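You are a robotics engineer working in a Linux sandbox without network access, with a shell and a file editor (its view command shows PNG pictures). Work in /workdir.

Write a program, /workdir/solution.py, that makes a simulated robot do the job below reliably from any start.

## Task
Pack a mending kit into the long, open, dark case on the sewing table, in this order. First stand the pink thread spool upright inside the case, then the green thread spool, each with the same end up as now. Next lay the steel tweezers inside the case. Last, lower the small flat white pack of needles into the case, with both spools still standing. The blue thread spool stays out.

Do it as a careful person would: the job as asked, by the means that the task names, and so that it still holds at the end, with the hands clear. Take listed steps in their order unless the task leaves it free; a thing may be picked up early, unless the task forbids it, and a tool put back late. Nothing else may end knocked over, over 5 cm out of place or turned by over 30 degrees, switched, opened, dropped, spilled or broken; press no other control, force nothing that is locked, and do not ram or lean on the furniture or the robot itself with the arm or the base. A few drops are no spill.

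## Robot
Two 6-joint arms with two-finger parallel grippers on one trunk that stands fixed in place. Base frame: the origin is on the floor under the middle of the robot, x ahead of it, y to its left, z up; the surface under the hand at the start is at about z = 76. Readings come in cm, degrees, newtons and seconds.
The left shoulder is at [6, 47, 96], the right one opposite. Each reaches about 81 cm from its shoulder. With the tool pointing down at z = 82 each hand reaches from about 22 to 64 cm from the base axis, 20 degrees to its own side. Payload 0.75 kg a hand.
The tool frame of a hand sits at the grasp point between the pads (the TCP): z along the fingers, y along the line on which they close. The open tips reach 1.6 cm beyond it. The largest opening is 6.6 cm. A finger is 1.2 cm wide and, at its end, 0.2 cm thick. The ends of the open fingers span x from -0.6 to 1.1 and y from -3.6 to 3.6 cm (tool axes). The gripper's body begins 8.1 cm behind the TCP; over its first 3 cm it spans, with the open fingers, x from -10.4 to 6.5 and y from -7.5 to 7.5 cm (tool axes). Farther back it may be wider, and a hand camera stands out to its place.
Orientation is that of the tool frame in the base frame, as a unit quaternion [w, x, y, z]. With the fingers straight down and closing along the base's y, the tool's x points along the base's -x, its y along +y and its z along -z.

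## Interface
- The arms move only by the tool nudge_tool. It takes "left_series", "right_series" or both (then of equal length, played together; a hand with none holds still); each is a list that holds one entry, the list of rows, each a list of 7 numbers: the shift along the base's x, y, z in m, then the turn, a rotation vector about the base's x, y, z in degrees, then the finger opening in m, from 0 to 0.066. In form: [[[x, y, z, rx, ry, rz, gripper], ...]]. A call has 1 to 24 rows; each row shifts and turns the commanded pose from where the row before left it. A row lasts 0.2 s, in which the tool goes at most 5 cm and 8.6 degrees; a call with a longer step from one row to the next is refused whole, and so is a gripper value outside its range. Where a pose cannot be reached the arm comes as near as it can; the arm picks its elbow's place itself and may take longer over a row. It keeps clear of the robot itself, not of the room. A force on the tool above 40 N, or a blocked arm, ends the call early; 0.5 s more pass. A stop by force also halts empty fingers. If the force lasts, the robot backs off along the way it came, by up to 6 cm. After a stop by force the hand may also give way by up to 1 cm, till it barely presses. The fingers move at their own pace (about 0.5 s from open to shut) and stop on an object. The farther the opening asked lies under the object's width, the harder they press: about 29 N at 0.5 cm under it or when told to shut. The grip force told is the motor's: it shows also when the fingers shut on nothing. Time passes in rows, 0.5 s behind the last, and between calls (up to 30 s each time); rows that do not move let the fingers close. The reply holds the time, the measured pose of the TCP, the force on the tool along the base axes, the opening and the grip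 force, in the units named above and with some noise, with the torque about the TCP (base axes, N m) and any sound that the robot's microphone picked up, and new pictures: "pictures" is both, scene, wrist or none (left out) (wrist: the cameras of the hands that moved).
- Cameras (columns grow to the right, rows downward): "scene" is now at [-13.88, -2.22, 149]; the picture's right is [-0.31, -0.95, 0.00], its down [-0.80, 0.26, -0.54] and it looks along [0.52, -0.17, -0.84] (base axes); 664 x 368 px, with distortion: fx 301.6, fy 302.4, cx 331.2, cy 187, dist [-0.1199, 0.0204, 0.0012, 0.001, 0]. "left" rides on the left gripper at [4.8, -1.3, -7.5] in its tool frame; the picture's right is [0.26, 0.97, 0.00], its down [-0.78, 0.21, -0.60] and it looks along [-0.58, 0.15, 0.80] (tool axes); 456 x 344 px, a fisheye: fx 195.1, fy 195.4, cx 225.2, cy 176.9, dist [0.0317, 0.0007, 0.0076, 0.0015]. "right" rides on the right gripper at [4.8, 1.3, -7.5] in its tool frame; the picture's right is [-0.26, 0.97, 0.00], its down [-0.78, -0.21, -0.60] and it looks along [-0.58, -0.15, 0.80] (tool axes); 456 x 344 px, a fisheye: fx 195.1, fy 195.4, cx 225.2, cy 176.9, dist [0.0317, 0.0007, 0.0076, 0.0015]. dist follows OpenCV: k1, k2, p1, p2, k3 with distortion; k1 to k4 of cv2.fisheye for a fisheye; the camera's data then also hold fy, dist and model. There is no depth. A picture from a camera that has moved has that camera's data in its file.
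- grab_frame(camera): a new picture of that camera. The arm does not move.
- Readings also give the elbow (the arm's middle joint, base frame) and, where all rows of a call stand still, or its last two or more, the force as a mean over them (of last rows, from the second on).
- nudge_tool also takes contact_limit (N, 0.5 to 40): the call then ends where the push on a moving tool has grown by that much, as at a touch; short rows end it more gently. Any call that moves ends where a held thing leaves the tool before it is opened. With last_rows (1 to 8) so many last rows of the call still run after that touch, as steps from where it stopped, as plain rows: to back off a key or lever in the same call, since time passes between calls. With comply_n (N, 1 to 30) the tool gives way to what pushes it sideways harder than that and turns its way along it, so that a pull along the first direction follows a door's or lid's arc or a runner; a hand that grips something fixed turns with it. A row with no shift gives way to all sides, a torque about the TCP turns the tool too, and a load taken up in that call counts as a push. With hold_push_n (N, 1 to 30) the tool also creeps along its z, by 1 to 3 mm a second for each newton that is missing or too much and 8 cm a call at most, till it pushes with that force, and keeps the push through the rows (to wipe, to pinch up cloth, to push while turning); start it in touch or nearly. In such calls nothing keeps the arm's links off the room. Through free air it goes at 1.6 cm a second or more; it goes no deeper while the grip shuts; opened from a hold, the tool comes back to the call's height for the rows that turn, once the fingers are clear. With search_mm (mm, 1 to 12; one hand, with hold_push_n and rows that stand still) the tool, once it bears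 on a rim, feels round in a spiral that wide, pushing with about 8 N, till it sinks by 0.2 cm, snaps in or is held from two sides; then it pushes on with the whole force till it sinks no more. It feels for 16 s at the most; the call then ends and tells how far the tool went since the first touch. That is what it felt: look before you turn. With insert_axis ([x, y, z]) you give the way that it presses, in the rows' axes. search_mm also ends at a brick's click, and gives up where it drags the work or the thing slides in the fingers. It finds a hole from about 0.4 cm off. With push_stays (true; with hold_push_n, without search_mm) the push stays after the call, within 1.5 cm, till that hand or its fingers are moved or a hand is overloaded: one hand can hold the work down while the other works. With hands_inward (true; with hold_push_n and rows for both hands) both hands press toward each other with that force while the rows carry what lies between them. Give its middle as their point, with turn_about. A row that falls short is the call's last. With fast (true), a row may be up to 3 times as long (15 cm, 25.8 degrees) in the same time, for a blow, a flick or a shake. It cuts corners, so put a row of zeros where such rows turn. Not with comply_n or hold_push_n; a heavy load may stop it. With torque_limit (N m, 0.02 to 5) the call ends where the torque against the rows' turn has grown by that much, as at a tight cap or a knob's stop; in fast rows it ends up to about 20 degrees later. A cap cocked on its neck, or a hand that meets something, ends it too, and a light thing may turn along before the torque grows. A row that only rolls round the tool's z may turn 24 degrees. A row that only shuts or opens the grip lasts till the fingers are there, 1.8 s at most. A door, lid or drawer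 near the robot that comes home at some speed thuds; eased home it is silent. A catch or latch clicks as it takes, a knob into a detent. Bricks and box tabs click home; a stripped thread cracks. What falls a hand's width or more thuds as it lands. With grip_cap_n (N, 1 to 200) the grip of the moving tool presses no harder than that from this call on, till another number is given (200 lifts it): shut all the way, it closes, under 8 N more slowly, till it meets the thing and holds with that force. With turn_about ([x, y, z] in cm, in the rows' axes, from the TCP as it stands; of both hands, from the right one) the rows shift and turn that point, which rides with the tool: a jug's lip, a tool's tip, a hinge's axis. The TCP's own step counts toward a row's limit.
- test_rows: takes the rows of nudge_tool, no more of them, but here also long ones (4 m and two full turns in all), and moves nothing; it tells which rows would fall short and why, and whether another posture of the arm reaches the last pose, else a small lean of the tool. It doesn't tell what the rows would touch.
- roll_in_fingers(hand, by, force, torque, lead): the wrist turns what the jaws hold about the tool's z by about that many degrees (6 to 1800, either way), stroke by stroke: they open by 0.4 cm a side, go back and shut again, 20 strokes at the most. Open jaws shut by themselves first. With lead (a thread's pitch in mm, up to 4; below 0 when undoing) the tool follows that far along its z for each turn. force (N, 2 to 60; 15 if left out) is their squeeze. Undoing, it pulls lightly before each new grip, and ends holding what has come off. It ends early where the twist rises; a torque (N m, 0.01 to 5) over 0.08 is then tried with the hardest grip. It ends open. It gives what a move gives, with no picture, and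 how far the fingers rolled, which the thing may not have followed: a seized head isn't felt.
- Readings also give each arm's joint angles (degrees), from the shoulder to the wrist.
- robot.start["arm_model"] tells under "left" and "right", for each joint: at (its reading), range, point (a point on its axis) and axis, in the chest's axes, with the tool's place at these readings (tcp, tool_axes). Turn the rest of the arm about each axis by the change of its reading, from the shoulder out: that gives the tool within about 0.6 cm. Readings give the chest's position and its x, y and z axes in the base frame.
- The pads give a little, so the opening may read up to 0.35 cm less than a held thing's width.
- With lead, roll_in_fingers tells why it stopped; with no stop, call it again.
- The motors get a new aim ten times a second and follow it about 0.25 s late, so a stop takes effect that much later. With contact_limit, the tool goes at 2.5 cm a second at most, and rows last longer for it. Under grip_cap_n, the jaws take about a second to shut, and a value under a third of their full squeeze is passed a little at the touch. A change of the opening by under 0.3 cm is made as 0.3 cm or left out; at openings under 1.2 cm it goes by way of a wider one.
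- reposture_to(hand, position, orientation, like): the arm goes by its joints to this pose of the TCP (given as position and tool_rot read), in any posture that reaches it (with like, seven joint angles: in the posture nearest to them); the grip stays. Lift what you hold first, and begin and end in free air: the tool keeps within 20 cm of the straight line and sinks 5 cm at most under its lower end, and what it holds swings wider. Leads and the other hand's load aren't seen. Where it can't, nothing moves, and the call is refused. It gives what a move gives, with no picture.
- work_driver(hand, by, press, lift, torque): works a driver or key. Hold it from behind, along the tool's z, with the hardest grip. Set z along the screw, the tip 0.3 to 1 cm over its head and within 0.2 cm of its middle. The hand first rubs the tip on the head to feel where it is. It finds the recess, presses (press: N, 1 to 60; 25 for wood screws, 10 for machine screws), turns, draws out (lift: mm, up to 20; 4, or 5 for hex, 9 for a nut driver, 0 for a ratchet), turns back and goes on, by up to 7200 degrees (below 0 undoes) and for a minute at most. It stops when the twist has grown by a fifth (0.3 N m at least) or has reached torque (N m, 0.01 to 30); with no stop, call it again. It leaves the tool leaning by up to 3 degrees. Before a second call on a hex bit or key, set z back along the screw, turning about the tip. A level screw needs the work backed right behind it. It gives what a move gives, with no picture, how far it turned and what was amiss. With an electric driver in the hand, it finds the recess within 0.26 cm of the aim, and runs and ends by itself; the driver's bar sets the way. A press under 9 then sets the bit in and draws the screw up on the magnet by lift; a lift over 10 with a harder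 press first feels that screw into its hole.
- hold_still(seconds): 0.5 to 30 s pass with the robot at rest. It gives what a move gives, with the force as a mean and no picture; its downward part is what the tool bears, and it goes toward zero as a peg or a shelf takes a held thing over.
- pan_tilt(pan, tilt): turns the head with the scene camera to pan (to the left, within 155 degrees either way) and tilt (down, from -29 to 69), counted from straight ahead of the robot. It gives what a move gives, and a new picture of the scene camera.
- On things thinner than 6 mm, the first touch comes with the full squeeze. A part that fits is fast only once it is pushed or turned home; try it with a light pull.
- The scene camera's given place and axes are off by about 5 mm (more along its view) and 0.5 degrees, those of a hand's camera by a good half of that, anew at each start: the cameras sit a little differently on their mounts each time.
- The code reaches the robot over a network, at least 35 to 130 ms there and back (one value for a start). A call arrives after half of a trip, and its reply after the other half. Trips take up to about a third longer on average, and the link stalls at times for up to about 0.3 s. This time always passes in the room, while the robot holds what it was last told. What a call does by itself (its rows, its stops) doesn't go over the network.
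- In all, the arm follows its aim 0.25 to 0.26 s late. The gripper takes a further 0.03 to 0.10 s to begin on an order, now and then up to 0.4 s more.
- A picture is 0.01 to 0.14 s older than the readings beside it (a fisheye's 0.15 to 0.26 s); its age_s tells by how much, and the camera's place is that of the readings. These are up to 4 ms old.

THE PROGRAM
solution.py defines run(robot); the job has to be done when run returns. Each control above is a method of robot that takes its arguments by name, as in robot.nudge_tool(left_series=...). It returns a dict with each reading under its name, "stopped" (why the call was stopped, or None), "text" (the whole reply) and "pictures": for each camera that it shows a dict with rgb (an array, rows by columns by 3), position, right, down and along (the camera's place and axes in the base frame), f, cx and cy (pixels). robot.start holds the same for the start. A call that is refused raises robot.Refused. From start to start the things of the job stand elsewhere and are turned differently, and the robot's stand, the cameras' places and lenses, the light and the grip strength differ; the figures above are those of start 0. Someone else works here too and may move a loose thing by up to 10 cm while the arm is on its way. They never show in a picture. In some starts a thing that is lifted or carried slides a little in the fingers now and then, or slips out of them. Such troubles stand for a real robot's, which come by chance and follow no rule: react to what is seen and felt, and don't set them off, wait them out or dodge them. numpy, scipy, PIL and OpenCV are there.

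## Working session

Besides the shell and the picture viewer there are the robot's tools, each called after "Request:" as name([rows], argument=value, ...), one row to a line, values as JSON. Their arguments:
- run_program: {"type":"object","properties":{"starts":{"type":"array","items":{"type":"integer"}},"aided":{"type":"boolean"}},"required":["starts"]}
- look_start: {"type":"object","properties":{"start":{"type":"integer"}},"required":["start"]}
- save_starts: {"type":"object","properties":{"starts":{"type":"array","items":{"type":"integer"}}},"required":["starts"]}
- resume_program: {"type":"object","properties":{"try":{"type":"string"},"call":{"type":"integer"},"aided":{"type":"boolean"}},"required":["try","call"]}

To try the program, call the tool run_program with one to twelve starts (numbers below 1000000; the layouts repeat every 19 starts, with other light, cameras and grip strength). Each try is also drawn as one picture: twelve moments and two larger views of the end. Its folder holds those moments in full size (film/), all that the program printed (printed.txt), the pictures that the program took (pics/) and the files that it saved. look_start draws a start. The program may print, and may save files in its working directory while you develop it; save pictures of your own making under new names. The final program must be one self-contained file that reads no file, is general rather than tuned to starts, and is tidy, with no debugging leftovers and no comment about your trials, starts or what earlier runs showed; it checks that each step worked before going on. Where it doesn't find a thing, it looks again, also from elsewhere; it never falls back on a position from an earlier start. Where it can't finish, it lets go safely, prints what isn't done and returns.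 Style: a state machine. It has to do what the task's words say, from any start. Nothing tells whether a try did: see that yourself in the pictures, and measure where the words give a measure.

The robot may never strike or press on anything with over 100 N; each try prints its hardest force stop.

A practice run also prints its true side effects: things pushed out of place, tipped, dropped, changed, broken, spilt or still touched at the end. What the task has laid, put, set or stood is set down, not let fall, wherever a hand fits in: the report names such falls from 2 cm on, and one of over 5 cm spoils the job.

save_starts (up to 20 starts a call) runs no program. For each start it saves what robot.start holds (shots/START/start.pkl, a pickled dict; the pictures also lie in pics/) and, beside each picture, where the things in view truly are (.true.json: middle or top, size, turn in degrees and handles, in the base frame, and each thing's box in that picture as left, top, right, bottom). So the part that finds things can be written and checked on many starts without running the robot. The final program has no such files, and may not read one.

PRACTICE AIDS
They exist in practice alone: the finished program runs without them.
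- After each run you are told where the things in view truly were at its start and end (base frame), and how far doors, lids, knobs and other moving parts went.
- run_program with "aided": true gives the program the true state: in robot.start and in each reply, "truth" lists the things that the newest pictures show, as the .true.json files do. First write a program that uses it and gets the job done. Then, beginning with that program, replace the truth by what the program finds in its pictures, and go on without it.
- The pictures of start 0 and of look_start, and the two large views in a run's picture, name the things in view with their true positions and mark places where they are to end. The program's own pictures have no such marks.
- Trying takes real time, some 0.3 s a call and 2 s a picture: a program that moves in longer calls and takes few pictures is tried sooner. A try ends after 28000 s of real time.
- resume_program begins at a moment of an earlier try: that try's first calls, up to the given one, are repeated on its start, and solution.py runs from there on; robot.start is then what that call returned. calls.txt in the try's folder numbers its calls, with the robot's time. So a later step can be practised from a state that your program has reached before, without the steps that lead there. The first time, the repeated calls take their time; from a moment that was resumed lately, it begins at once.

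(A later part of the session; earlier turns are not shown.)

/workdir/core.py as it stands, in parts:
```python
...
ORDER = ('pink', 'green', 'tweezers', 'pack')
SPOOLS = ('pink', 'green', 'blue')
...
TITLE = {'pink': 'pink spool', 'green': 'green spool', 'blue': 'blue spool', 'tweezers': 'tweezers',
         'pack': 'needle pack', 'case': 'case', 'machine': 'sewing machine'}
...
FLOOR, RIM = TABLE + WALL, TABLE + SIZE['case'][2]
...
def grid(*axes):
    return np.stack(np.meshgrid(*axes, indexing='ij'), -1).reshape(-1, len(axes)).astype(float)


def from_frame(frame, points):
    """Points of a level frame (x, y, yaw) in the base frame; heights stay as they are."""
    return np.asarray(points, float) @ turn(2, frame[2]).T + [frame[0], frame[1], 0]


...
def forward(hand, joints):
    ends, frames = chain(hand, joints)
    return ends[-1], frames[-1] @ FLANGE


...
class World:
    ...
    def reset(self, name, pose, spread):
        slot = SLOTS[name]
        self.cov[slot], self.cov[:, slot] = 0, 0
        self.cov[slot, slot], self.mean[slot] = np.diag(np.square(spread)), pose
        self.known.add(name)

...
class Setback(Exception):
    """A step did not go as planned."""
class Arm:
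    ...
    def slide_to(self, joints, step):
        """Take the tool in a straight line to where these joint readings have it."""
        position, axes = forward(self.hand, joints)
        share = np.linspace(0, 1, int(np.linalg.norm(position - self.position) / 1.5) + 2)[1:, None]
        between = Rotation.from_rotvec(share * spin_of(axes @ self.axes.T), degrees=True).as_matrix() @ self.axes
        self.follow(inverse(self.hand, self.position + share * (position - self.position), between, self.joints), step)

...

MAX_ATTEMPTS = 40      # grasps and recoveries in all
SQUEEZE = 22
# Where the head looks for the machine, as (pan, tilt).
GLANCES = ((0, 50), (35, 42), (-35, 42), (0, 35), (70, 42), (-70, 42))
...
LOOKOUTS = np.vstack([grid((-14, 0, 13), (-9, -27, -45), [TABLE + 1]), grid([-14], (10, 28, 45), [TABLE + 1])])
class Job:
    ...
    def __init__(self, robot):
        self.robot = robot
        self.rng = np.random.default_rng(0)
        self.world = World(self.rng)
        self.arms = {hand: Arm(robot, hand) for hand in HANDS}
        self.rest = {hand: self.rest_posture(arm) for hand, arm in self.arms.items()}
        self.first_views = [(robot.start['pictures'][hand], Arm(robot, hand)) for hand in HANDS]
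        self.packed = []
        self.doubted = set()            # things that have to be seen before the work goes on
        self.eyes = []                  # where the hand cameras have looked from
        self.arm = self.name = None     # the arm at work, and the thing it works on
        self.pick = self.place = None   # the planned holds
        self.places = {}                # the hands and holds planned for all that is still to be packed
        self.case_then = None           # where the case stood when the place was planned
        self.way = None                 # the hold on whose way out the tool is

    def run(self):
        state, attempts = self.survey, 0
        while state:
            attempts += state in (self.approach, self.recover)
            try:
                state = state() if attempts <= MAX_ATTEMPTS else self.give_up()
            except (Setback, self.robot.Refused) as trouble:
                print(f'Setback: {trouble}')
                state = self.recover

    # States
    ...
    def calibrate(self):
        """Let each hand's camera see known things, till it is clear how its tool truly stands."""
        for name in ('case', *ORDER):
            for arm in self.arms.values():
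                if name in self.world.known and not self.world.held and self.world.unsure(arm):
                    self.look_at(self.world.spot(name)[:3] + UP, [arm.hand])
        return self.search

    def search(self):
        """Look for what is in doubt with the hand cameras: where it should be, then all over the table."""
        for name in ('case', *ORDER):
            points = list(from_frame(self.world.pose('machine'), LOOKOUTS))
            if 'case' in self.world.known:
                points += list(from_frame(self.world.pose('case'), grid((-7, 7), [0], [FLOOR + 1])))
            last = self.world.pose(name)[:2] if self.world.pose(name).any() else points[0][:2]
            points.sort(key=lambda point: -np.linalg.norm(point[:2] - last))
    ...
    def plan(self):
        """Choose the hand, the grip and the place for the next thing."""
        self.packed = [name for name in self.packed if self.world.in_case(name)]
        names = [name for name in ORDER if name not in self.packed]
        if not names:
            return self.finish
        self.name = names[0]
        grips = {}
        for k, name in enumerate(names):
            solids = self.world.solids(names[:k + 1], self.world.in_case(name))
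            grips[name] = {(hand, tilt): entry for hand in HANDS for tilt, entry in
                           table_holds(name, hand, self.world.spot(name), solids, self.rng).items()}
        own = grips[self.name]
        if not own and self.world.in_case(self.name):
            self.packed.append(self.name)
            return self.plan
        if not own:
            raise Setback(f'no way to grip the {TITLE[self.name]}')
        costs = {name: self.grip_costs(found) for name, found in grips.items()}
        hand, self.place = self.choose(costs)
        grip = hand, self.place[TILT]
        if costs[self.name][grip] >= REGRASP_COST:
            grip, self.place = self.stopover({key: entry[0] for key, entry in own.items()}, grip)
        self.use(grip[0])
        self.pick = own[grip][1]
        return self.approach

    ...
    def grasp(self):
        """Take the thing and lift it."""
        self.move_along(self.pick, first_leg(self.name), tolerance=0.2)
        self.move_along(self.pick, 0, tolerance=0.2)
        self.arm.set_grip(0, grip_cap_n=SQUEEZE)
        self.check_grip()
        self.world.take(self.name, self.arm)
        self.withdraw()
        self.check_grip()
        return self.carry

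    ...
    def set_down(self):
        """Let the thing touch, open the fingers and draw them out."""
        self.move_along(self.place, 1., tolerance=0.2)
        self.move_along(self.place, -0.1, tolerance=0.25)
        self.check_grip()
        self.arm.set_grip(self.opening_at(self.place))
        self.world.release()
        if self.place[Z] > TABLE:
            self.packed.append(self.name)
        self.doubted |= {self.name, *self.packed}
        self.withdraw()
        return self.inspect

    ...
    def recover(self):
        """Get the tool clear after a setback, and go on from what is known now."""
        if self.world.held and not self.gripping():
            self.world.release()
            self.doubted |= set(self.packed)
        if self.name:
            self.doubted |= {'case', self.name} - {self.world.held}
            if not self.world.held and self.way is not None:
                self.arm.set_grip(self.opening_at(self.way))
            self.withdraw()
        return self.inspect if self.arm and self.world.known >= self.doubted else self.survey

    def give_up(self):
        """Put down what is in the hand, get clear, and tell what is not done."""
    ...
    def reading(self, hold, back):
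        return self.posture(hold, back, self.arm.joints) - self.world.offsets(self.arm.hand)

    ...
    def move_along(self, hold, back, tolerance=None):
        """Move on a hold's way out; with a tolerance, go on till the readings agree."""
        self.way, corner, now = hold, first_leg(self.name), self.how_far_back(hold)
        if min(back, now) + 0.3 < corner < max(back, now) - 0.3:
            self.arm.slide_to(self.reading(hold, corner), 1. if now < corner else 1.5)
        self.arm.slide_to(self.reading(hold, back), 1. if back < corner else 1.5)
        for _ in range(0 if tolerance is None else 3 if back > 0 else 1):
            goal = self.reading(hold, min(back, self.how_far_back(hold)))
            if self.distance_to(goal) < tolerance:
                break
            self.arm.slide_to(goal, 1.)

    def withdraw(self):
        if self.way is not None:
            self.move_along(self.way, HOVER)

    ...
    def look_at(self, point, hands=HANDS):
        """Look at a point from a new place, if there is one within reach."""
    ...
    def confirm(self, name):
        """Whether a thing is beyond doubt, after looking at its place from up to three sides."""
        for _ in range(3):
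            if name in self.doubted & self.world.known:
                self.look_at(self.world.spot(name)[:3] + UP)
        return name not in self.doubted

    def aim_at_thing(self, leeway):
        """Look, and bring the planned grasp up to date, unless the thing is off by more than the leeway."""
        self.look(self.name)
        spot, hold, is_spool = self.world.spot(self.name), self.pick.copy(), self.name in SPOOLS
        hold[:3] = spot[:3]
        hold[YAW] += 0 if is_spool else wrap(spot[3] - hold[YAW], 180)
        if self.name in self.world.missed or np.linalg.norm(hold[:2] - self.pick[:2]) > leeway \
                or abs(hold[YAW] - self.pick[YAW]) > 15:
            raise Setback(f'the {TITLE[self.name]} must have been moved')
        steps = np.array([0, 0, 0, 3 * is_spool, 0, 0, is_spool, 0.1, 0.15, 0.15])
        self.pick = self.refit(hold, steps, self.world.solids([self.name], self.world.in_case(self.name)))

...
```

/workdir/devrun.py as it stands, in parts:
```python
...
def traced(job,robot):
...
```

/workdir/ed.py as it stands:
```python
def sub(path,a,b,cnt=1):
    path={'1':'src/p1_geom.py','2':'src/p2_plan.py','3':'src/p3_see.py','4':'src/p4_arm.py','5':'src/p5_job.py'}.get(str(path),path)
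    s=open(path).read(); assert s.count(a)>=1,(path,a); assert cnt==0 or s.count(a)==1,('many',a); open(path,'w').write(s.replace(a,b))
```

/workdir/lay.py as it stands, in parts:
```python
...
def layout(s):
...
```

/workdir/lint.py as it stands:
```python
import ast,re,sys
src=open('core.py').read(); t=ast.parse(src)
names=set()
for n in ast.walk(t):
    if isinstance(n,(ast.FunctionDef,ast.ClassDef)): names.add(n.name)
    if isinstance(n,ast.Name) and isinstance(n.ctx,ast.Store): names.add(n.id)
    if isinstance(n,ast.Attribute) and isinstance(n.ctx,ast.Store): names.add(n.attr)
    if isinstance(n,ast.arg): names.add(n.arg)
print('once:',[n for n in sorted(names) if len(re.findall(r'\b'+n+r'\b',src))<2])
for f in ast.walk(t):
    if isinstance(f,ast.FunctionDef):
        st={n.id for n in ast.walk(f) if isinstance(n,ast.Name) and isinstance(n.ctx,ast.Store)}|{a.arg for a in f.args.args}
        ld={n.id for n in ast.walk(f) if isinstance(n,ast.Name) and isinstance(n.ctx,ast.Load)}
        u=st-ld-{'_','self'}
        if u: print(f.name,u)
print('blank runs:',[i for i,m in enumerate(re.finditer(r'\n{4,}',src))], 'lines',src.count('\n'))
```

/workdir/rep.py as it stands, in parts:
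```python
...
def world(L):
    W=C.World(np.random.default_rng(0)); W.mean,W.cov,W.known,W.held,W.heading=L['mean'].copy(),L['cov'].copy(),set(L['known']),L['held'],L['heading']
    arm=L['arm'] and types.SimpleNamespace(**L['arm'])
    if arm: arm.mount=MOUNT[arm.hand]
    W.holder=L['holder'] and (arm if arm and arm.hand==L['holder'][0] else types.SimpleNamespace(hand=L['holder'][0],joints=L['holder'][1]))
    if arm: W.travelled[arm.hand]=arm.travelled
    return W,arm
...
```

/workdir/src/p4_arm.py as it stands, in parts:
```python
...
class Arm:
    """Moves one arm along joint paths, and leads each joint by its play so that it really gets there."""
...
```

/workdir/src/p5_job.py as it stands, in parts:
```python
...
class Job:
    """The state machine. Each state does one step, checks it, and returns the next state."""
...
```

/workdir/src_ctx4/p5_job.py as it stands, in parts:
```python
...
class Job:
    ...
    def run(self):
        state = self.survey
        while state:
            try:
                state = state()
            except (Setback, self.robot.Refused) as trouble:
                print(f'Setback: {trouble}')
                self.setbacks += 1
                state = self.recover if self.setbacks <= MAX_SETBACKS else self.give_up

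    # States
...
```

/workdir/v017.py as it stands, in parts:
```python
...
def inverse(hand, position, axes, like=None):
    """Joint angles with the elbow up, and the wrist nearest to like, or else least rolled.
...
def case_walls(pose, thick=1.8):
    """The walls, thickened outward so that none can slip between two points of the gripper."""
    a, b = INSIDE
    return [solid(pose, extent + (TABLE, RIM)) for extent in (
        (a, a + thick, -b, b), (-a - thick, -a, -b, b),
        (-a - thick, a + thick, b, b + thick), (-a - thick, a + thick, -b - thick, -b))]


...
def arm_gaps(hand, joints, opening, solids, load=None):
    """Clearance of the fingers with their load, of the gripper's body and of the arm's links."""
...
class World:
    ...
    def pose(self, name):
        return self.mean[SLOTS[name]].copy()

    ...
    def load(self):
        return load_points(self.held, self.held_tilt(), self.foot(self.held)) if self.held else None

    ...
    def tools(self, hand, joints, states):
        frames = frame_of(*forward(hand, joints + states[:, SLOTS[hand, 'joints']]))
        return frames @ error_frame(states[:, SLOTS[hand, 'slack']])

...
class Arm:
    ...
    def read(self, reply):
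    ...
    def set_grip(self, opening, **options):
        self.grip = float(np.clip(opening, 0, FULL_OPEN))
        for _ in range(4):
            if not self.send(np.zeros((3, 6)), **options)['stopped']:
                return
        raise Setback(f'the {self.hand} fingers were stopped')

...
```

```bash
cd /workdir && cat calls.py && python calls.py 017_start60 84 95 && python calls.py 017_start60 112 122; python - <<'EOF'
import pickle,numpy as np,core as C,rep
log,notes,looks=rep.load('017_start60')
for j in (20,25):
    W,arm=rep.world(looks[j]); 
    print(W.pose('case'),W.pose('tweezers'))
    for i in range(looks[j]['i'],looks[j]['i']+6):
        import types
        a=C.Arm(types.SimpleNamespace(start=log[0][2]),arm.hand); a.read(log[i][2])
        T=W.tools(arm.hand,a.joints,W.mean[None])[0]
        q=C.inverse(arm.hand,T[:3,3],T[:3,:3],a.joints)
        print(i,T[:3,3],a.opening,C.arm_gaps(arm.hand,q[None],a.opening,C.case_walls(W.pose('case')))[0], 'tool',T[:3,2]*57.3)
EOF
```

```text
import sys,pickle,types,numpy as np,core as C
np.set_printoptions(precision=1,suppress=True,linewidth=170,sign=' ')
log=pickle.load(open(f'runs/{sys.argv[1]}/log.pkl','rb')); arms={h:C.Arm(types.SimpleNamespace(start=log[0][2]),h) for h in C.HANDS}
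for i,(k,a,r,m) in enumerate(log[:int(sys.argv[3])+1]):
    if not isinstance(r,dict): print(i,k,r[:150]); continue
    for arm in arms.values(): arm.read(r)
    h=a.get('hand') or [x for x in C.HANDS if x+'_series' in a]
    if i<int(sys.argv[2]) or not h: continue
    h=h if isinstance(h,str) else h[0]; rows=np.array(a.get(h+'_series',[[[0]*7]])[0]); A=arms[h]
    print(i,m['tag'][:4],h[0],k[:3],len(rows),rows[:,:3].sum(0)*100,'pos',A.position,'F',np.array(r[h+'_contact_force']).round(0),'o',A.opening,'q',A.joints.round(0),(r['stopped'] or '')[:40])
84 lowe l nud 2 [ 0.1 -0.1  0.9] pos [ 34.9   1.6  87.8] F [ 11. -18.  -1.] o 0.81 q [-57.  43. -31.  -1.  80. -52.] 
85 lowe l nud 6 [-0.2  0.2 -7.5] pos [ 34.9   1.7  82.3] F [ 2. -3.  4.] o 0.81 q [-57.  47. -27.  -1.  72. -52.] 
86 lowe l nud 1 [ 0.  0.  0.] pos [ 34.9   1.7  82.2] F [ 2. -1.  5.] o 0.81 q [-57.  47. -27.  -1.  72. -52.] 
87 set_ l nud 3 [-0.1  0.1 -2.3] pos [ 34.8   1.8  79.9] F [ 4. -4.  5.] o 0.81 q [-57.  48. -26.  -1.  69. -52.] 
88 set_ l nud 2 [ 0.   0.1 -0.7] pos [ 34.7   1.9  79. ] F [-0. -0.  4.] o 0.81 q [-57.  49. -26.  -1.  68. -52.] 
89 set_ l nud 2 [ 0.1 -0.1 -0.9] pos [ 34.7   2.   78.3] F [-12.  19.   8.] o 0.81 q [-57.  50. -26.  -1.  68. -52.] 
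90 set_ l nud 2 [ 0.1 -0.1 -0.1] pos [ 34.9   1.6  78.3] F [-3.  3. 10.] o 0.81 q [-57.  50. -26.  -1.  67. -52.] 
91 set_ l nud 3 [ 0.  0.  0.] pos [ 35.    1.7  78.3] F [-5.  7. 10.] o 1.66 q [-57.  50. -26.  -1.  67. -52.] 
92 set_ l nud 5 [ 0.3 -0.5  3.8] pos [ 34.9   1.9  79.3] F [ 2. -2. -9.] o 1.7 q [-57.  49. -26.  -1.  68. -52.] 
93 set_ l nud 8 [-0.4  0.3  9.3] pos [ 34.9   1.9  88.4] F [-2.  3. -8.] o 1.7 q [-57.  43. -32.  -1.  81. -52.] 
94 insp l nud 3 [ 0.  0.  0.] pos [ 34.9   1.8  88.6] F [-2.  3. -8.] o 6.6 q [-57.  43. -32.  -1.  81. -52.] 
95 insp l nud 1 [ 0.  0.  0.] pos [ 34.9   1.8  88.7] F [-2.  3. -8.] o 6.6 q [-57.  43. -32.  -1.  81. -52.] 
112 lowe r nud 2 [-0.1 -0.3 -1.3] pos [ 46.7   0.1  88. ] F [-4. -5.  3.] o 2.92 q [ 49.  48. -40.   2.  63. 145.] 
113 lowe r nud 5 [ 0.2  0.1 -5.3] pos [46.6 -0.1 82.4] F [-12. -12.   2.] o 2.92 q [ 49.  54. -40.   2.  61. 145.] 
114 lowe r nud 1 [ 0.  0.  0.] pos [46.6 -0.1 82.4] F [-12. -12.   2.] o 2.92 q [ 49.  54. -40.   2.  61. 145.] 
115 set_ r nud 3 [ 0.1  0.1 -2.3] pos [46.8 -0.2 79.9] F [-15. -18.   4.] o 2.92 q [ 49.  56. -40.   1.  59. 146.] 
116 set_ r nud 2 [-0.   0.1 -0.5] pos [46.7 -0.1 79.4] F [-17. -21.   4.] o 2.92 q [ 49.  57. -40.   1.  59. 146.] 
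117 set_ r nud 3 [-0.1 -0.1 -1.3] pos [ 46.8   0.1  78.5] F [ -8. -10.   5.] o 2.92 q [ 49.  58. -40.   1.  58. 145.] 
118 set_ r nud 3 [ 0.  0.  0.] pos [ 46.9   0.1  78.5] F [-4. -6.  6.] o 3.8 q [ 49.  58. -40.   1.  57. 145.] 
119 set_ r nud 6 [ 0.4  0.4  4.1] pos [46.7 -0.1 79.5] F [10. 10. -8.] o 3.82 q [ 49.  57. -40.   1.  59. 145.] 
120 set_ r nud 8 [-0.3 -0.2  9.5] pos [ 46.7   0.1  88.9] F [-1. -0. -7.] o 3.82 q [ 49.  48. -40.   1.  64. 146.] 
121 insp r nud 3 [ 0.  0.  0.] pos [ 46.8   0.1  89.2] F [-1. -2. -8.] o 6.6 q [ 49.  48. -40.   1.  64. 146.] 
122 insp r nud 1 [ 0.  0.  0.] pos [ 46.8   0.1  89.2] F [-1. -2. -8.] o 6.6 q [ 49.  47. -40.   1.  64. 146.] 
[  39.2    0.9  174.9] [ 0.4  1.7 -0. ]
86 [ 35.    1.7  82.1] 0.81 [ 2.  4.  4.] tool [  0.4   2.  -57.3]
87 [ 34.9   1.7  79.8] 0.81 [ 1.4  2.4  4. ] tool [  0.3   1.9 -57.3]
88 [ 34.8   1.9  78.9] 0.81 [ 1.2  1.4  4. ] tool [  0.    2.5 -57.2]
89 [ 34.8   2.   78.2] 0.81 [ 1.1  0.7  4. ] tool [ -0.1   2.6 -57.2]
90 [ 35.    1.6  78.2] 0.81 [ 1.4  0.8  4. ] tool [  0.5   1.7 -57.3]
91 [ 35.1   1.7  78.2] 1.66 [ 0.9  0.8  4. ] tool [  0.6   1.7 -57.3]
[  39.     0.4  174.7] [  34.4    1.8  173.8]
114 [46.4 -0.4 82.3] 2.92 [ 1.8  3.9  4. ] tool [  7.9  10.6 -55.8]
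115 [46.6 -0.5 79.8] 2.92 [ 1.1  1.9  4. ] tool [  8.1   9.6 -55.9]
116 [46.6 -0.4 79.3] 2.92 [ 1.2  1.8  4. ] tool [  8.1   9.6 -55.9]
117 [46.6 -0.2 78.4] 2.92 [ 1.4  1.4  4. ] tool [  8.1  10.2 -55.8]
118 [46.7 -0.2 78.5] 3.8 [ 1.4  1.4  4. ] tool [  8.2  10.3 -55.8]
119 [46.5 -0.4 79.5] 3.82 [ 1.2  1.7  4. ] tool [  7.9   9.7 -55.9]
```

```bash
cd /workdir && cat > sl.py <<'EOF'
# slides in the fingers: the true centre of the held thing in the tool frame, over each carry
import pickle,glob,sys,types,numpy as np,core as C
np.set_printoptions(precision=1,suppress=True,linewidth=170,sign=' ')
KEY={'pink':'spool','green':'spool','tweezers':'tweezers','pack':'pack of'}
for d in sorted(glob.glob('runs/01[2-9]_start*')+glob.glob('runs/02*_start*')):
    try: log=pickle.load(open(d+'/log.pkl','rb'))
    except Exception: continue
    if not log[0][2].get('truth'): continue
    arms={h:C.Arm(types.SimpleNamespace(start=log[0][2]),h) for h in C.HANDS}; seq=[]; o=[]; cur=None
    for i,(k,a,r,m) in enumerate(log):
        if not isinstance(r,dict): continue
        for arm in arms.values(): arm.read(r)
        if m.get('held') and m['tag']!='set_down':
            cur=m['held']; h=a.get('hand') or [x for x in C.HANDS if x+'_series' in a][0]; A=arms[h]
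            c=[(np.array(t['centre'])-A.position)@A.axes for t in r.get('truth') or [] if KEY[cur] in t['name'] and 'centre' in t]
            c=[x for x in c if np.linalg.norm(x)<4]
            if c: seq.append(c[0])
        elif seq:
            s=np.array(seq); j=np.linalg.norm(np.diff(s,axis=0),axis=1).max() if len(s)>1 else 0
            if j>0.45: o.append(f'{cur} {j:.1f} {s[0]}->{s[-1]}')
            seq=[]
    if o: print(d[5:],*o,sep=' | ')
EOF
python sl.py
```

```text
012_start11 | pink 0.6 [ 0.5  0.2  1.3]->[ 0.2 -0.2  1.2] | green 0.5 [ 0.4 -0.4  1.4]->[ 0.4  0.1  1.5] | tweezers 0.6 [-0.1  0.   1.3]->[ 0.3  0.1  1.7] | pack 0.5 [ 0.6 -0.2  1.3]->[ 0.4  0.2  1.6]
012_start13 | pink 0.6 [ 0.2  0.1  1.6]->[-0.3  0.2  1.5] | green 0.6 [ 0.4 -0.1  1.4]->[ 0.1  0.5  1.4] | pack 0.6 [ 0.6 -0.2  1.3]->[ 0.4 -0.4  1.8]
012_start2 | green 0.7 [ 0.2 -0.5  0.9]->[ 0.2 -0.3  1.5]
012_start8 | pink 1.6 [ 0.4  0.8  1. ]->[ 0.3 -0.7  1.5] | green 1.7 [ 1.  -0.1  1.3]->[-0.2  1.2  1.6] | tweezers 1.4 [ 1.2  0.6  1.4]->[-0.  -0.   1.7] | pack 1.1 [ 1.3 -0.5  1.1]->[ 0.4 -0.9  1.7]
013_start21 | green 0.7 [ 0.2 -0.3  0.9]->[ 0.2 -0.2  1.3]
013_start28 | pink 0.6 [ 0.3 -0.2  1.2]->[ 0.5  0.3  0.9] | pink 1.3 [-0.   0.4  1. ]->[-0.  -0.9  2. ] | tweezers 1.1 [ 0.7  0.   1.9]->[-0.3 -0.2  1.6]
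013_start31 | pack 0.5 [ 0.3 -0.3  1.3]->[ 0.   0.2  1.5]
013_start37 | tweezers 0.8 [-0.3 -0.2  1.3]->[ 0.4  0.1  1.1]
013_start40 | pink 0.5 [ 0.1 -0.4  1.3]->[ 0.2 -0.2  0.5] | green 0.6 [ 0.1 -0.3  1.1]->[ 0.2 -0.1  1.1]
014_start22 | pink 0.5 [ 0.1  0.3  1.7]->[-0.2 -0.   2. ] | green 0.8 [ 0.2 -0.3  1.2]->[-0.3  0.2  1.3]
014_start23 | tweezers 1.0 [-0.6 -0.4  1.4]->[ 0.2  0.2  1.3] | pack 0.5 [ 0.2  0.3  1.1]->[ 0.1  0.1  1.5]
014_start25 | green 0.6 [ 0.4 -0.9  1.2]->[-0.  -0.6  1.3] | tweezers 0.8 [ 0.2 -0.3  1.4]->[ 0.7 -0.   1.1] | pack 1.5 [-0.  -0.6  1.3]->[ 0.7  0.6  1.5]
014_start34 | green 0.5 [ 0.4 -0.   1.3]->[ 0.6  0.1  1.3] | tweezers 0.5 [-0.1 -0.3  1.4]->[ 0.4  0.   1.4]
014_start35 | green 0.6 [ 0.3  0.2  0.9]->[-0.   0.5  1.2] | tweezers 0.8 [ 0.7  0.2  1.4]->[-0.  -0.1  1.2]
014_start36 | tweezers 0.5 [ 0.4 -0.2  1.3]->[-0.1 -0.1  1.4]
016_start46 | pink 1.1 [ 1.1  0.   1.3]->[ 0.2 -0.6  1.5] | green 1.6 [ 0.8 -0.3  1.3]->[-0.1  1.   1.1] | tweezers 1.4 [ 1.1  0.6  1.8]->[-0.2 -0.1  2. ] | pack 1.6 [ 1.2  0.9  1.4]->[ 0.5 -0.6  1.6]
016_start47 | pink 0.6 [ 0.3 -0.2  1.5]->[ 0.5  0.3  1.1] | pink 1.0 [ 0.6 -0.1  1.7]->[-0.  -0.8  1.7] | pack 0.7 [ 0.2 -0.1  1.4]->[ 0.4  0.5  1.3]
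016_start49 | pink 0.5 [ 0.5  0.1  1.1]->[ 0.2 -0.3  1.1] | green 0.6 [ 0.2 -0.3  1.3]->[ 0.1  0.1  1.4] | tweezers 0.6 [-0.3 -0.   1.6]->[ 0.2  0.1  1.9]
016_start50 | pack 0.7 [ 0.4  0.4  1.6]->[ 0.1  0.2  1.5]
016_start56 | green 0.5 [ 0.5  0.3  0.6]->[ 0.2  0.4  0.4]
017_start60 | pack 0.8 [ 0.8 -0.4  1.3]->[ 0.2  0.1  1.5]
017_start61 | tweezers 0.7 [ 0.6 -0.6  1.1]->[ 0.6  0.2  0.9]
017_start63 | pink 0.5 [-0.4 -0.4  1.3]->[-0.1 -0.1  1.2] | tweezers 0.9 [-0.2 -0.4  1.6]->[ 0.4 -0.   1.1]
017_start64 | tweezers 0.5 [-0.1  0.2  1.7]->[ 0.4 -0.1  1.9]
017_start65 | pink 1.5 [ 0.9  0.8  0.5]->[ 0.7 -0.6  1. ] | green 1.9 [ 0.7 -0.4  1.2]->[-0.4  1.3  1.8] | tweezers 1.5 [ 1.1  0.6  1.3]->[-0.3 -0.1  1.9] | pack 2.1 [-0.7  0.3  1.3]->[ 0.2  1.   1.7]
017_start66 | tweezers 1.0 [ 0.5  0.3  1.6]->[-0.2 -0.3  1.6] | pack 0.5 [ 0.1 -0.1  1.6]->[-0.1 -0.4  2. ]
017_start78 | pink 0.6 [-0.2 -1.   2. ]->[-0.3 -0.6  1.7]
```

```bash
cd /workdir && python rep.py show 2 017_start62:5,6,32 017_start60:5
```

```text
(no output)
```

View /workdir/v/a.png

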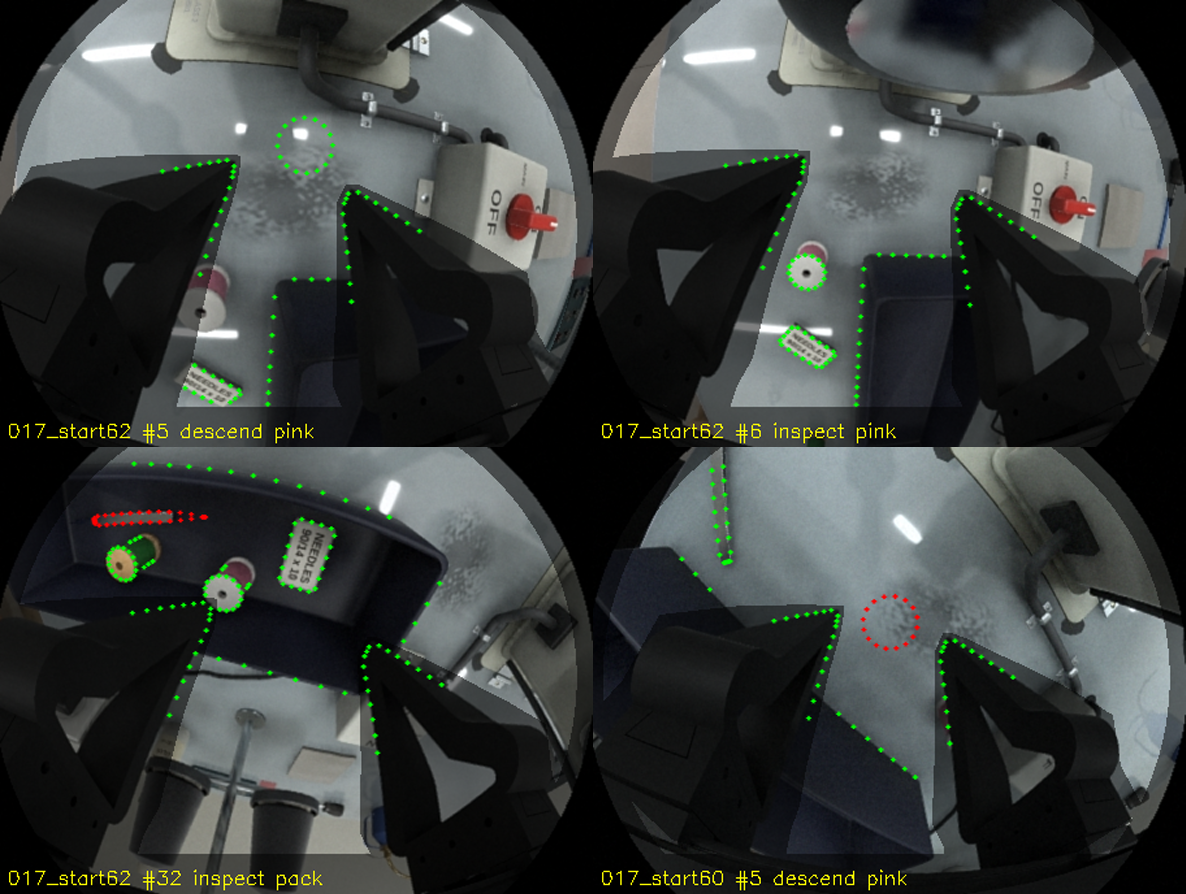

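```bash
cd /workdir && cat > /tmp/e.py <<'EOF'
from ed import sub
sub(5, """MAX_ATTEMPTS = 40      # grasps and recoveries in all
SQUEEZE = 22
""", """MAX_GRASPS = 30
MAX_SETBACKS = 8        # with nothing packed in between
SQUEEZE = 22            # newtons
""")
sub(5, """        self.packed = []
""", """        self.grasps = self.setbacks = 0
        self.packed = []
""")
sub(5, """        state, attempts = self.survey, 0
        while state:
            attempts += state in (self.approach, self.recover)
            try:
                state = state() if attempts <= MAX_ATTEMPTS else self.give_up()
            except (Setback, self.robot.Refused) as trouble:
                print(f'Setback: {trouble}')
                state = self.recover
""", """        state = self.survey
        while state:
            try:
                state = state()
            except (Setback, self.robot.Refused) as trouble:
                print(f'Setback: {trouble}')
                self.setbacks += 1
                state = self.recover if self.setbacks <= MAX_SETBACKS else self.give_up
""")
sub(5, """            return self.finish
        self.name = names[0]
""", """            return self.finish
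        self.name, self.grasps = names[0], self.grasps + 1
        if self.grasps > MAX_GRASPS:
            return self.give_up
""")
sub(5, """            self.packed.append(self.name)
        self.doubted |= {self.name, *self.packed}""", """            self.packed.append(self.name)
            self.setbacks = 0
        self.doubted |= {self.name, *self.packed}""")
sub(5, '''        """Get the tool clear after a setback, and go on from what is known now."""''',
       '''        """Get the tool clear after a setback. Then look again: from here, or if that has not helped from afar."""''')
sub(5, "        return self.inspect if self.arm and self.world.known >= self.doubted else self.survey",
       "        return self.inspect if self.setbacks == 1 and self.arm and self.world.known >= self.doubted else self.survey")
sub(5, """        self.move_along(self.pick, 0, tolerance=0.2)
""", """        self.touch_down(self.pick, 0)
""")
sub(5, """        self.move_along(self.place, -0.1, tolerance=0.25)
""", """        self.touch_down(self.place, 0.1)
""")
sub(5, """        for _ in range(0 if tolerance is None else 3 if back > 0 else 1):
""", """        for _ in range(0 if tolerance is None else 3):
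""")
sub(5, """    def withdraw(self):
""", '''    def touch_down(self, hold, overshoot):
        """Go all the way to a hold. Only the height is corrected there, so that nothing is dragged along."""
        self.move_along(hold, -overshoot)
        goal = self.reading(hold, -overshoot)
        if self.arm.position[2] - forward(self.arm.hand, goal)[0][2] > 0.2 + overshoot:
            self.arm.slide_to(goal, 1.)

    def withdraw(self):
''')
sub(5, '''        for name in ('case', *ORDER):
            points = list(from_frame(self.world.pose('machine'), LOOKOUTS))
            if 'case' in self.world.known:
                points += list(from_frame(self.world.pose('case'), grid((-7, 7), [0], [FLOOR + 1])))
            last = self.world.pose(name)[:2] if self.world.pose(name).any() else points[0][:2]
            points.sort(key=lambda point: -np.linalg.norm(point[:2] - last))
            while not self.confirm(name):
                self.world.known.discard(name)
                if not points:
                    raise Setback(f'cannot find the {TITLE[name]}')
                self.look_at(points.pop())
        return self.replan if self.world.held else self.plan
''', '''        for name in ('case', *ORDER):
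            last = self.world.pose(name)
            if self.find(name):
                continue
            if name in SPOOLS or name not in self.packed:
                raise Setback(f'cannot find the {TITLE[name]}')
            # A flat thing that was let go in the case, and is nowhere else, lies hidden there.
            self.world.reset(name, last, (0.5, 0.5, 5))
            self.doubted.remove(name)
        return self.replan if self.world.held else self.plan
''')
sub(5, '''    def aim_at_thing(self, leeway):''', '''    def find(self, name):
        """Whether a thing is beyond doubt, after looking all over the table and the case if need be."""
        points = list(from_frame(self.world.pose('machine'), LOOKOUTS))
        if 'case' in self.world.known:
            points += list(from_frame(self.world.pose('case'), grid((-7, 7), [0], [FLOOR + 1])))
        last = self.world.pose(name)[:2] if self.world.pose(name).any() else points[0][:2]
        points.sort(key=lambda point: -np.linalg.norm(point[:2] - last))
        while not self.confirm(name):
            self.world.known.discard(name)
            if not points:
                return False
            self.look_at(points.pop())
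        return True

    def aim_at_thing(self, leeway):''')
s=open('src/p4_arm.py').read().rstrip('\n')+'\n'; open('src/p4_arm.py','w').write(s)
for f in ('src/p4_arm.py','src/p5_job.py'):
    s='\n\n'+open(f).read().lstrip('\n'); open(f,'w').write(s)
EOF
python /tmp/e.py; cat build.sh; sh build.sh; python lint.py; grep -n -B3 "^# ------" core.py | tail -20
```

```text
cd /workdir; cat src/p*.py > core.py
once: []
blank runs: [] lines 1803
--
260-    return grid(along, (-width / 2, width / 2), [0])
261-
262-
263:# ---------------------------------------------------------------------------------------- planning
--
583-    return None
584-
585-
586:# ------------------------------------------------------------------------------------------ seeing
--
1271-        self.loosen('case', (0.15, 0.15, 0.5))
1272-
1273-
1274:# ----------------------------------------------------------------------------------- moving an arm
--
1386-        return self.send(np.zeros((1, 6)), pictures='wrist')['pictures'][self.hand]
1387-
1388-
1389:# ------------------------------------------------------------------------------------------ the job
```

```bash
cd /workdir && cat > faults.py <<'EOF'
# dev only: inject a fault, chosen by the layout, to exercise the recovery paths
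import sys; sys.path.insert(0,'/workdir')
import numpy as np, pickle, core as C, devrun, lay
def which(robot):
    c=[t for t in robot.start['truth'] if t['name'].startswith('black case')][0]['centre']
    return min(range(19),key=lambda s:np.linalg.norm(lay.layout(s)['case'][:2]-c[:2]))
def drop_in(job,state,name,once):
    f=getattr(job,state)
    def g():
        if job.name==name and not once:
            once.append(1); a=job.arm
            job.robot.nudge_tool(**{a.hand+'_series':[[[0]*6+[0.05]]*3]}); a.set_grip(0); raise C.Setback('injected drop')
        return f()
    setattr(job,state,g)
def run(robot):
    s=which(robot); robot=devrun.Log(robot)
    try:
        job=C.Job(robot)
        if s==0: drop_in(job,'carry','green',[])
        if s==1: drop_in(job,'lower','pink',[]); drop_in(job,'lower','pack',[])
        if s==4:
            f=job.lower
            def g():
                if job.name=='green': raise C.Setback('injected')
                return f()
            job.lower=g
        if s==7: drop_in(job,'lower','tweezers',[]); drop_in(job,'carry','pack',[])
        devrun.traced(job,robot); job.run()
    finally:
        pickle.dump(robot.log,open('log.pkl','wb')); pickle.dump((robot.notes,robot.looks),open('looks.pkl','wb'))
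EOF
cat > solution.py <<'EOF'
import sys; sys.path.insert(0,'/workdir')
import faults
def run(robot): faults.run(robot)
EOF
```

```text
(no output)
```

Request:
run_program(starts=[76,77,80,83], aided=true)

```text
start 76: the program ran to its end; ended at 714 s after 301 calls; force stops 0; side effects: thread spool tipped; thread spool was dropped, not set down; picture: runs/018_start76/film.png
truly, at the start (base frame, cm): thread spool middle [34.7, 19.1, 78.1], turned 91.0 degrees; eyelet case top [35.9, 1.4, 76.4], turned 11.0 degrees; thread spool middle [40.5, -25.9, 78.1], turned -2.0 degrees; tweezers middle [25.3, 20.6, 76.4], turned -107.0 degrees; black case of eyelet boxes middle [35.9, 1.4, 80.3], turned 11.0 degrees; sealed pack of machine needles middle [23.4, -14.7, 76.4], turned -173.0 degrees; handwheel middle [43.0, 22.3, 93.5], turned to 0.0 degrees (shut 0.0, open 360.0); lamp key middle [45.6, 29.8, 102.5], slid to -0.0 (shut 0.0, open 0.3); tack key middle [45.6, 33.7, 102.5], slid to -0.0 (shut 0.0, open 0.3); reverse lever middle [35.1, 34.7, 89.2], turned to -0.0 degrees (shut 0.0, open 22.0); seam key middle [45.6, 37.5, 102.5], slid to -0.0 (shut 0.0, open 0.3); winder latch middle [43.3, 43.8, 100.3], turned to 0.0 degrees (shut 0.0, open 48.0); thread spool middle [50.1, -28.0, 78.1], turned -90.0 degrees; main switch middle [59.5, 17.0, 82.6], turned to 180.0 degrees (shut 0.0, open 180.0); stitch length dial middle [35.9, 43.8, 89.2], turned to 90.0 degrees (shut 0.0, open 180.0); winder spindle middle [45.0, 47.5, 99.6], turned to 0.0 degrees (shut 0.0, open 360.0)
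truly, at the end (base frame, cm): thread spool middle [35.9, -0.5, 78.5], turned -57.0 degrees; eyelet case top [35.9, 1.4, 76.4], turned 11.0 degrees; thread spool middle [38.1, -20.4, 77.4], turned 22.0 degrees; tweezers middle [25.3, 20.6, 76.4], turned -107.0 degrees; black case of eyelet boxes middle [35.9, 1.4, 80.3], turned 11.0 degrees; sealed pack of machine needles middle [23.4, -14.7, 76.4], turned -173.0 degrees; pre-tension nut middle [36.3, 62.5, 98.0], turned to 135.0 degrees (shut 0.0, open 270.0); winder latch middle [43.3, 43.8, 100.3], turned to 0.0 degrees (shut 0.0, open 48.0); winder spindle middle [45.0, 47.5, 99.6], turned to 0.0 degrees (shut 0.0, open 360.0); seam key middle [45.6, 37.5, 102.5], slid to -0.0 (shut 0.0, open 0.3); foot pressure screw middle [44.8, 66.3, 101.9], turned to 135.0 degrees (shut 0.0, open 270.0); stitch length dial middle [35.9, 43.8, 89.2], turned to 90.0 degrees (shut 0.0, open 180.0); tack key middle [45.6, 33.7, 102.5], slid to -0.0 (shut 0.0, open 0.3); reverse lever middle [35.1, 34.7, 89.2], turned to -0.0 degrees (shut 0.0, open 22.0); lamp key middle [45.6, 29.8, 102.5], slid to -0.0 (shut 0.0, open 0.3); handwheel middle [43.0, 22.3, 93.5], turned to 0.0 degrees (shut 0.0, open 360.0)
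truly, parts that move: handwheel turns from 0 (shut) to 360 (open) degrees: 0 at the start, 0 to 0 on the way, 0 at the end; lamp key slides from 0 (shut) to 3 (open) mm: -0 at the start, -0 to -0 on the way, -0 at the end; tack key slides from 0 (shut) to 3 (open) mm: -0 at the start, -0 to -0 on the way, -0 at the end; reverse lever turns from 0 (shut) to 22 (open) degrees: -0 at the start, -0 to -0 on the way, -0 at the end; seam key slides from 0 (shut) to 3 (open) mm: -0 at the start, -0 to -0 on the way, -0 at the end; winder latch turns from 0 (shut) to 48 (open) degrees: 0 at the start, 0 to 0 on the way, 0 at the end; main switch turns from 0 (shut) to 180 (open) degrees: 180 at the start, 180 to 180 on the way, 180 at the end; stitch length dial turns from 0 (shut) to 180 (open) degrees: 90 at the start, 90 to 90 on the way, 90 at the end
Setback: injected drop
Setback: the green spool must have been moved
Setback: the green spool must have been moved
Setback: the green spool must have been moved
Setback: the green spool must have been moved
Setback: the green spool must have been moved
Setback: the green spool must have been moved
Setback: the green spool must have been moved
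Setback: the green spool must have been moved
Not packed, or not seen to be: green spool, tweezers, needle pack

start 77: the program ran to its end; ended at 308 s after 159 calls; force stops 0; side effects: none; picture: runs/018_start77/film.png
truly, at the start (base frame, cm): thread spool middle [31.6, -1.7, 78.1], turned 88.0 degrees; eyelet case top [48.6, -9.0, 76.4], turned 90.0 degrees; thread spool middle [40.4, -31.0, 78.1], turned 162.0 degrees; tweezers middle [25.5, 13.3, 76.4], turned 108.0 degrees; black case of eyelet boxes middle [48.6, -9.0, 80.3], turned 90.0 degrees; sealed pack of machine needles middle [26.0, -29.0, 76.4], turned -145.0 degrees; handwheel middle [43.0, 17.3, 93.5], turned to 0.0 degrees (shut 0.0, open 360.0); lamp key middle [45.6, 24.8, 102.5], slid to -0.0 (shut 0.0, open 0.3); reverse lever middle [35.1, 29.7, 89.2], turned to -0.0 degrees (shut 0.0, open 22.0); main switch middle [59.5, 12.0, 82.6], turned to 180.0 degrees (shut 0.0, open 180.0); stitch length dial middle [35.9, 38.8, 89.2], turned to 90.0 degrees (shut 0.0, open 180.0); thread spool middle [48.9, -33.0, 78.1], turned -90.0 degrees; thread cone middle [71.5, 4.5, 92.9], turned -90.0 degrees; thread cone middle [71.5, -8.5, 92.9], turned -90.0 degrees; table drawer middle [38.6, -16.0, 66.3], slid to 0.0 (shut 0.0, open 25.0); switch box cord middle [64.2, -11.3, 76.7]
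truly, at the end (base frame, cm): thread spool middle [46.7, -17.3, 78.5], turned -31.0 degrees; thread spool middle [51.0, -17.9, 78.5], turned 70.0 degrees; tweezers middle [49.0, -1.4, 76.8], turned 86.0 degrees; black case of eyelet boxes middle [48.7, -8.6, 80.3], turned 90.0 degrees; sealed pack of machine needles middle [48.1, -11.0, 76.8], turned 86.0 degrees; pre-tension nut middle [36.3, 57.5, 98.0], turned to 135.0 degrees (shut 0.0, open 270.0); foot pressure screw middle [44.8, 61.3, 101.9], turned to 135.0 degrees (shut 0.0, open 270.0); winder latch middle [43.3, 38.8, 100.3], turned to 0.0 degrees (shut 0.0, open 48.0); winder spindle middle [45.0, 42.5, 99.6], turned to 0.0 degrees (shut 0.0, open 360.0); tension nut middle [37.0, 57.6, 87.7], turned to 135.0 degrees (shut 0.0, open 270.0); stitch length dial middle [35.9, 38.8, 89.2], turned to 90.0 degrees (shut 0.0, open 180.0); seam key middle [45.6, 32.5, 102.5], slid to -0.0 (shut 0.0, open 0.3); tack key middle [45.6, 28.7, 102.5], slid to -0.0 (shut 0.0, open 0.3); reverse lever middle [35.1, 29.7, 89.2], turned to -0.0 degrees (shut 0.0, open 22.0); lamp key middle [45.6, 24.8, 102.5], slid to -0.0 (shut 0.0, open 0.3); presser foot middle [43.9, 61.2, 78.4], slid to -0.0 (shut 0.0, open 1.3)
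truly, parts that move: handwheel turns from 0 (shut) to 360 (open) degrees: 0 at the start, 0 to 0 on the way, 0 at the end; lamp key slides from 0 (shut) to 3 (open) mm: -0 at the start, -0 to -0 on the way, -0 at the end; reverse lever turns from 0 (shut) to 22 (open) degrees: -0 at the start, -0 to -0 on the way, -0 at the end; main switch turns from 0 (shut) to 180 (open) degrees: 180 at the start, 180 to 180 on the way, 180 at the end; stitch length dial turns from 0 (shut) to 180 (open) degrees: 90 at the start, 90 to 90 on the way, 90 at the end; table drawer slides from 0 (shut) to 250 (open) mm: 0 at the start, 0 to 0 on the way, 0 at the end; foot pressure screw turns from 0 (shut) to 270 (open) degrees: 135 at the start, 135 to 135 on the way, 135 at the end; tension nut turns from 0 (shut) to 270 (open) degrees: 135 at the start, 135 to 135 on the way, 135 at the end
Setback: injected drop
Setback: the green spool must have been moved
Setback: injected drop
The kit is packed.

start 80: the program ran to its end; ended at 514 s after 119 calls; force stops 0; side effects: none; picture: runs/018_start80/film.png
truly, at the start (base frame, cm): thread spool middle [25.9, 12.1, 78.1], turned -170.0 degrees; eyelet case top [49.1, -5.7, 76.4], turned -93.0 degrees; thread spool middle [36.0, -18.6, 78.1], turned 159.0 degrees; tweezers middle [29.1, 7.5, 76.4], turned -11.0 degrees; black case of eyelet boxes middle [49.1, -5.7, 80.3], turned -93.0 degrees; sealed pack of machine needles middle [28.8, -14.0, 76.4], turned 8.0 degrees; handwheel middle [43.0, 22.3, 93.5], turned to 0.0 degrees (shut 0.0, open 360.0); lamp key middle [45.6, 29.8, 102.5], slid to -0.0 (shut 0.0, open 0.3); tack key middle [45.6, 33.6, 102.5], slid to -0.0 (shut 0.0, open 0.3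); reverse lever middle [35.1, 34.7, 89.2], turned to -0.0 degrees (shut 0.0, open 22.0); seam key middle [45.6, 37.5, 102.5], slid to -0.0 (shut 0.0, open 0.3); thread spool middle [50.5, -28.0, 78.1], turned -90.0 degrees; winder latch middle [43.3, 43.8, 100.3], turned to 0.0 degrees (shut 0.0, open 48.0); stitch length dial middle [35.9, 43.8, 89.2], turned to 90.0 degrees (shut 0.0, open 180.0); main switch middle [59.5, 17.0, 82.6], turned to 180.0 degrees (shut 0.0, open 180.0); table drawer middle [38.6, -11.0, 66.3], slid to 0.0 (shut 0.0, open 25.0)
truly, at the end (base frame, cm): thread spool middle [46.4, -14.6, 78.5], turned -81.0 degrees; thread spool middle [38.1, -15.7, 78.1], turned -66.0 degrees; tweezers middle [29.1, 7.5, 76.4], turned -11.0 degrees; black case of eyelet boxes middle [49.1, -5.7, 80.3], turned -93.0 degrees; sealed pack of machine needles middle [28.8, -14.0, 76.4], turned 8.0 degrees; pre-tension nut middle [36.3, 62.5, 98.0], turned to 135.0 degrees (shut 0.0, open 270.0); winder latch middle [43.3, 43.8, 100.3], turned to 0.0 degrees (shut 0.0, open 48.0); winder spindle middle [45.0, 47.5, 99.6], turned to 0.0 degrees (shut 0.0, open 360.0); seam key middle [45.6, 37.5, 102.5], slid to -0.0 (shut 0.0, open 0.3); foot pressure screw middle [44.8, 66.3, 101.9], turned to 135.0 degrees (shut 0.0, open 270.0); stitch length dial middle [35.9, 43.8, 89.2], turned to 90.0 degrees (shut 0.0, open 180.0); tack key middle [45.6, 33.6, 102.5], slid to -0.0 (shut 0.0, open 0.3); tension nut middle [37.1, 62.6, 87.7], turned to 135.0 degrees (shut 0.0, open 270.0); reverse lever middle [35.1, 34.7, 89.2], turned to -0.0 degrees (shut 0.0, open 22.0); lamp key middle [45.6, 29.8, 102.5], slid to -0.0 (shut 0.0, open 0.3); handwheel middle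 [43.0, 22.3, 93.5], turned to 0.0 degrees (shut 0.0, open 360.0)
truly, parts that move: handwheel turns from 0 (shut) to 360 (open) degrees: 0 at the start, 0 to 0 on the way, 0 at the end; lamp key slides from 0 (shut) to 3 (open) mm: -0 at the start, -0 to -0 on the way, -0 at the end; tack key slides from 0 (shut) to 3 (open) mm: -0 at the start, -0 to -0 on the way, -0 at the end; reverse lever turns from 0 (shut) to 22 (open) degrees: -0 at the start, -0 to -0 on the way, -0 at the end; seam key slides from 0 (shut) to 3 (open) mm: -0 at the start, -0 to -0 on the way, -0 at the end; winder latch turns from 0 (shut) to 48 (open) degrees: 0 at the start, 0 to 0 on the way, 0 at the end; stitch length dial turns from 0 (shut) to 180 (open) degrees: 90 at the start, 90 to 90 on the way, 90 at the end; main switch turns from 0 (shut) to 180 (open) degrees: 180 at the start, 180 to 180 on the way, 180 at the end
Setback: injected
Setback: injected
Setback: injected
Setback: injected
Setback: injected
Setback: injected
Setback: injected
Setback: injected
Setback: injected
Not packed, or not seen to be: pink spool, green spool, tweezers, needle pack

start 83: the program ran to its end; ended at 311 s after 149 calls; force stops 0; side effects: none; picture: runs/018_start83/film.png
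truly, at the start (base frame, cm): thread spool middle [26.6, 14.9, 78.1], turned 85.0 degrees; thread spool middle [23.4, -22.8, 78.1], turned -34.0 degrees; tweezers middle [23.3, 5.6, 76.4], turned 83.0 degrees; black case of eyelet boxes middle [45.7, -2.4, 80.3], turned -90.0 degrees; sealed pack of machine needles middle [29.0, -4.8, 76.4], turned 88.0 degrees; handwheel middle [43.0, 22.3, 93.5], turned to 0.0 degrees (shut 0.0, open 360.0); lamp key middle [45.6, 29.8, 102.5], slid to -0.0 (shut 0.0, open 0.3); tack key middle [45.6, 33.7, 102.5], slid to -0.0 (shut 0.0, open 0.3); reverse lever middle [35.1, 34.7, 89.2], turned to -0.0 degrees (shut 0.0, open 22.0); thread spool middle [51.0, -28.0, 78.1], turned -90.0 degrees; seam key middle [45.6, 37.5, 102.5], slid to -0.0 (shut 0.0, open 0.3); table drawer middle [38.6, -11.0, 66.3], slid to 0.0 (shut 0.0, open 25.0); winder latch middle [43.3, 43.8, 100.3], turned to 0.0 degrees (shut 0.0, open 48.0); stitch length dial middle [35.9, 43.8, 89.2], turned to 90.0 degrees (shut 0.0, open 180.0); switch box plug middle [68.7, -21.0, 84.0], turned -90.0 degrees; main switch middle [59.5, 17.0, 82.6], turned to 180.0 degrees (shut 0.0, open 180.0)
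truly, at the end (base frame, cm): thread spool middle [43.7, -11.9, 78.5], turned -152.0 degrees; eyelet case top [46.0, -2.6, 76.4], turned -91.0 degrees; thread spool middle [47.4, -11.9, 78.5], turned -20.0 degrees; tweezers middle [46.2, 5.7, 76.8], turned -89.0 degrees; black case of eyelet boxes middle [46.0, -2.6, 80.3], turned -91.0 degrees; sealed pack of machine needles middle [46.5, -4.8, 76.8], turned -89.0 degrees; pre-tension nut middle [36.3, 62.5, 98.0], turned to 135.0 degrees (shut 0.0, open 270.0); winder latch middle [43.3, 43.8, 100.3], turned to 0.0 degrees (shut 0.0, open 48.0); winder spindle middle [45.0, 47.5, 99.6], turned to 0.0 degrees (shut 0.0, open 360.0); seam key middle [45.6, 37.5, 102.5], slid to -0.0 (shut 0.0, open 0.3); foot pressure screw middle [44.8, 66.3, 101.9], turned to 135.0 degrees (shut 0.0, open 270.0); stitch length dial middle [35.9, 43.8, 89.2], turned to 90.0 degrees (shut 0.0, open 180.0); tack key middle [45.6, 33.7, 102.5], slid to -0.0 (shut 0.0, open 0.3); tension nut middle [37.0, 62.6, 87.7], turned to 135.0 degrees (shut 0.0, open 270.0); reverse lever middle [35.1, 34.7, 89.2], turned to -0.0 degrees (shut 0.0, open 22.0); lamp key middle [45.6, 29.8, 102.5], slid to -0.0 (shut 0.0, open 0.3)
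truly, parts that move: handwheel turns from 0 (shut) to 360 (open) degrees: 0 at the start, 0 to 0 on the way, 0 at the end; lamp key slides from 0 (shut) to 3 (open) mm: -0 at the start, -0 to -0 on the way, -0 at the end; tack key slides from 0 (shut) to 3 (open) mm: -0 at the start, -0 to -0 on the way, -0 at the end; reverse lever turns from 0 (shut) to 22 (open) degrees: -0 at the start, -0 to -0 on the way, -0 at the end; seam key slides from 0 (shut) to 3 (open) mm: -0 at the start, -0 to -0 on the way, -0 at the end; table drawer slides from 0 (shut) to 250 (open) mm: 0 at the start, 0 to 0 on the way, 0 at the end; winder latch turns from 0 (shut) to 48 (open) degrees: 0 at the start, 0 to 0 on the way, 0 at the end; stitch length dial turns from 0 (shut) to 180 (open) degrees: 90 at the start, 90 to 90 on the way, 90 at the end
Setback: injected drop
Setback: injected drop
The kit is packed.
```

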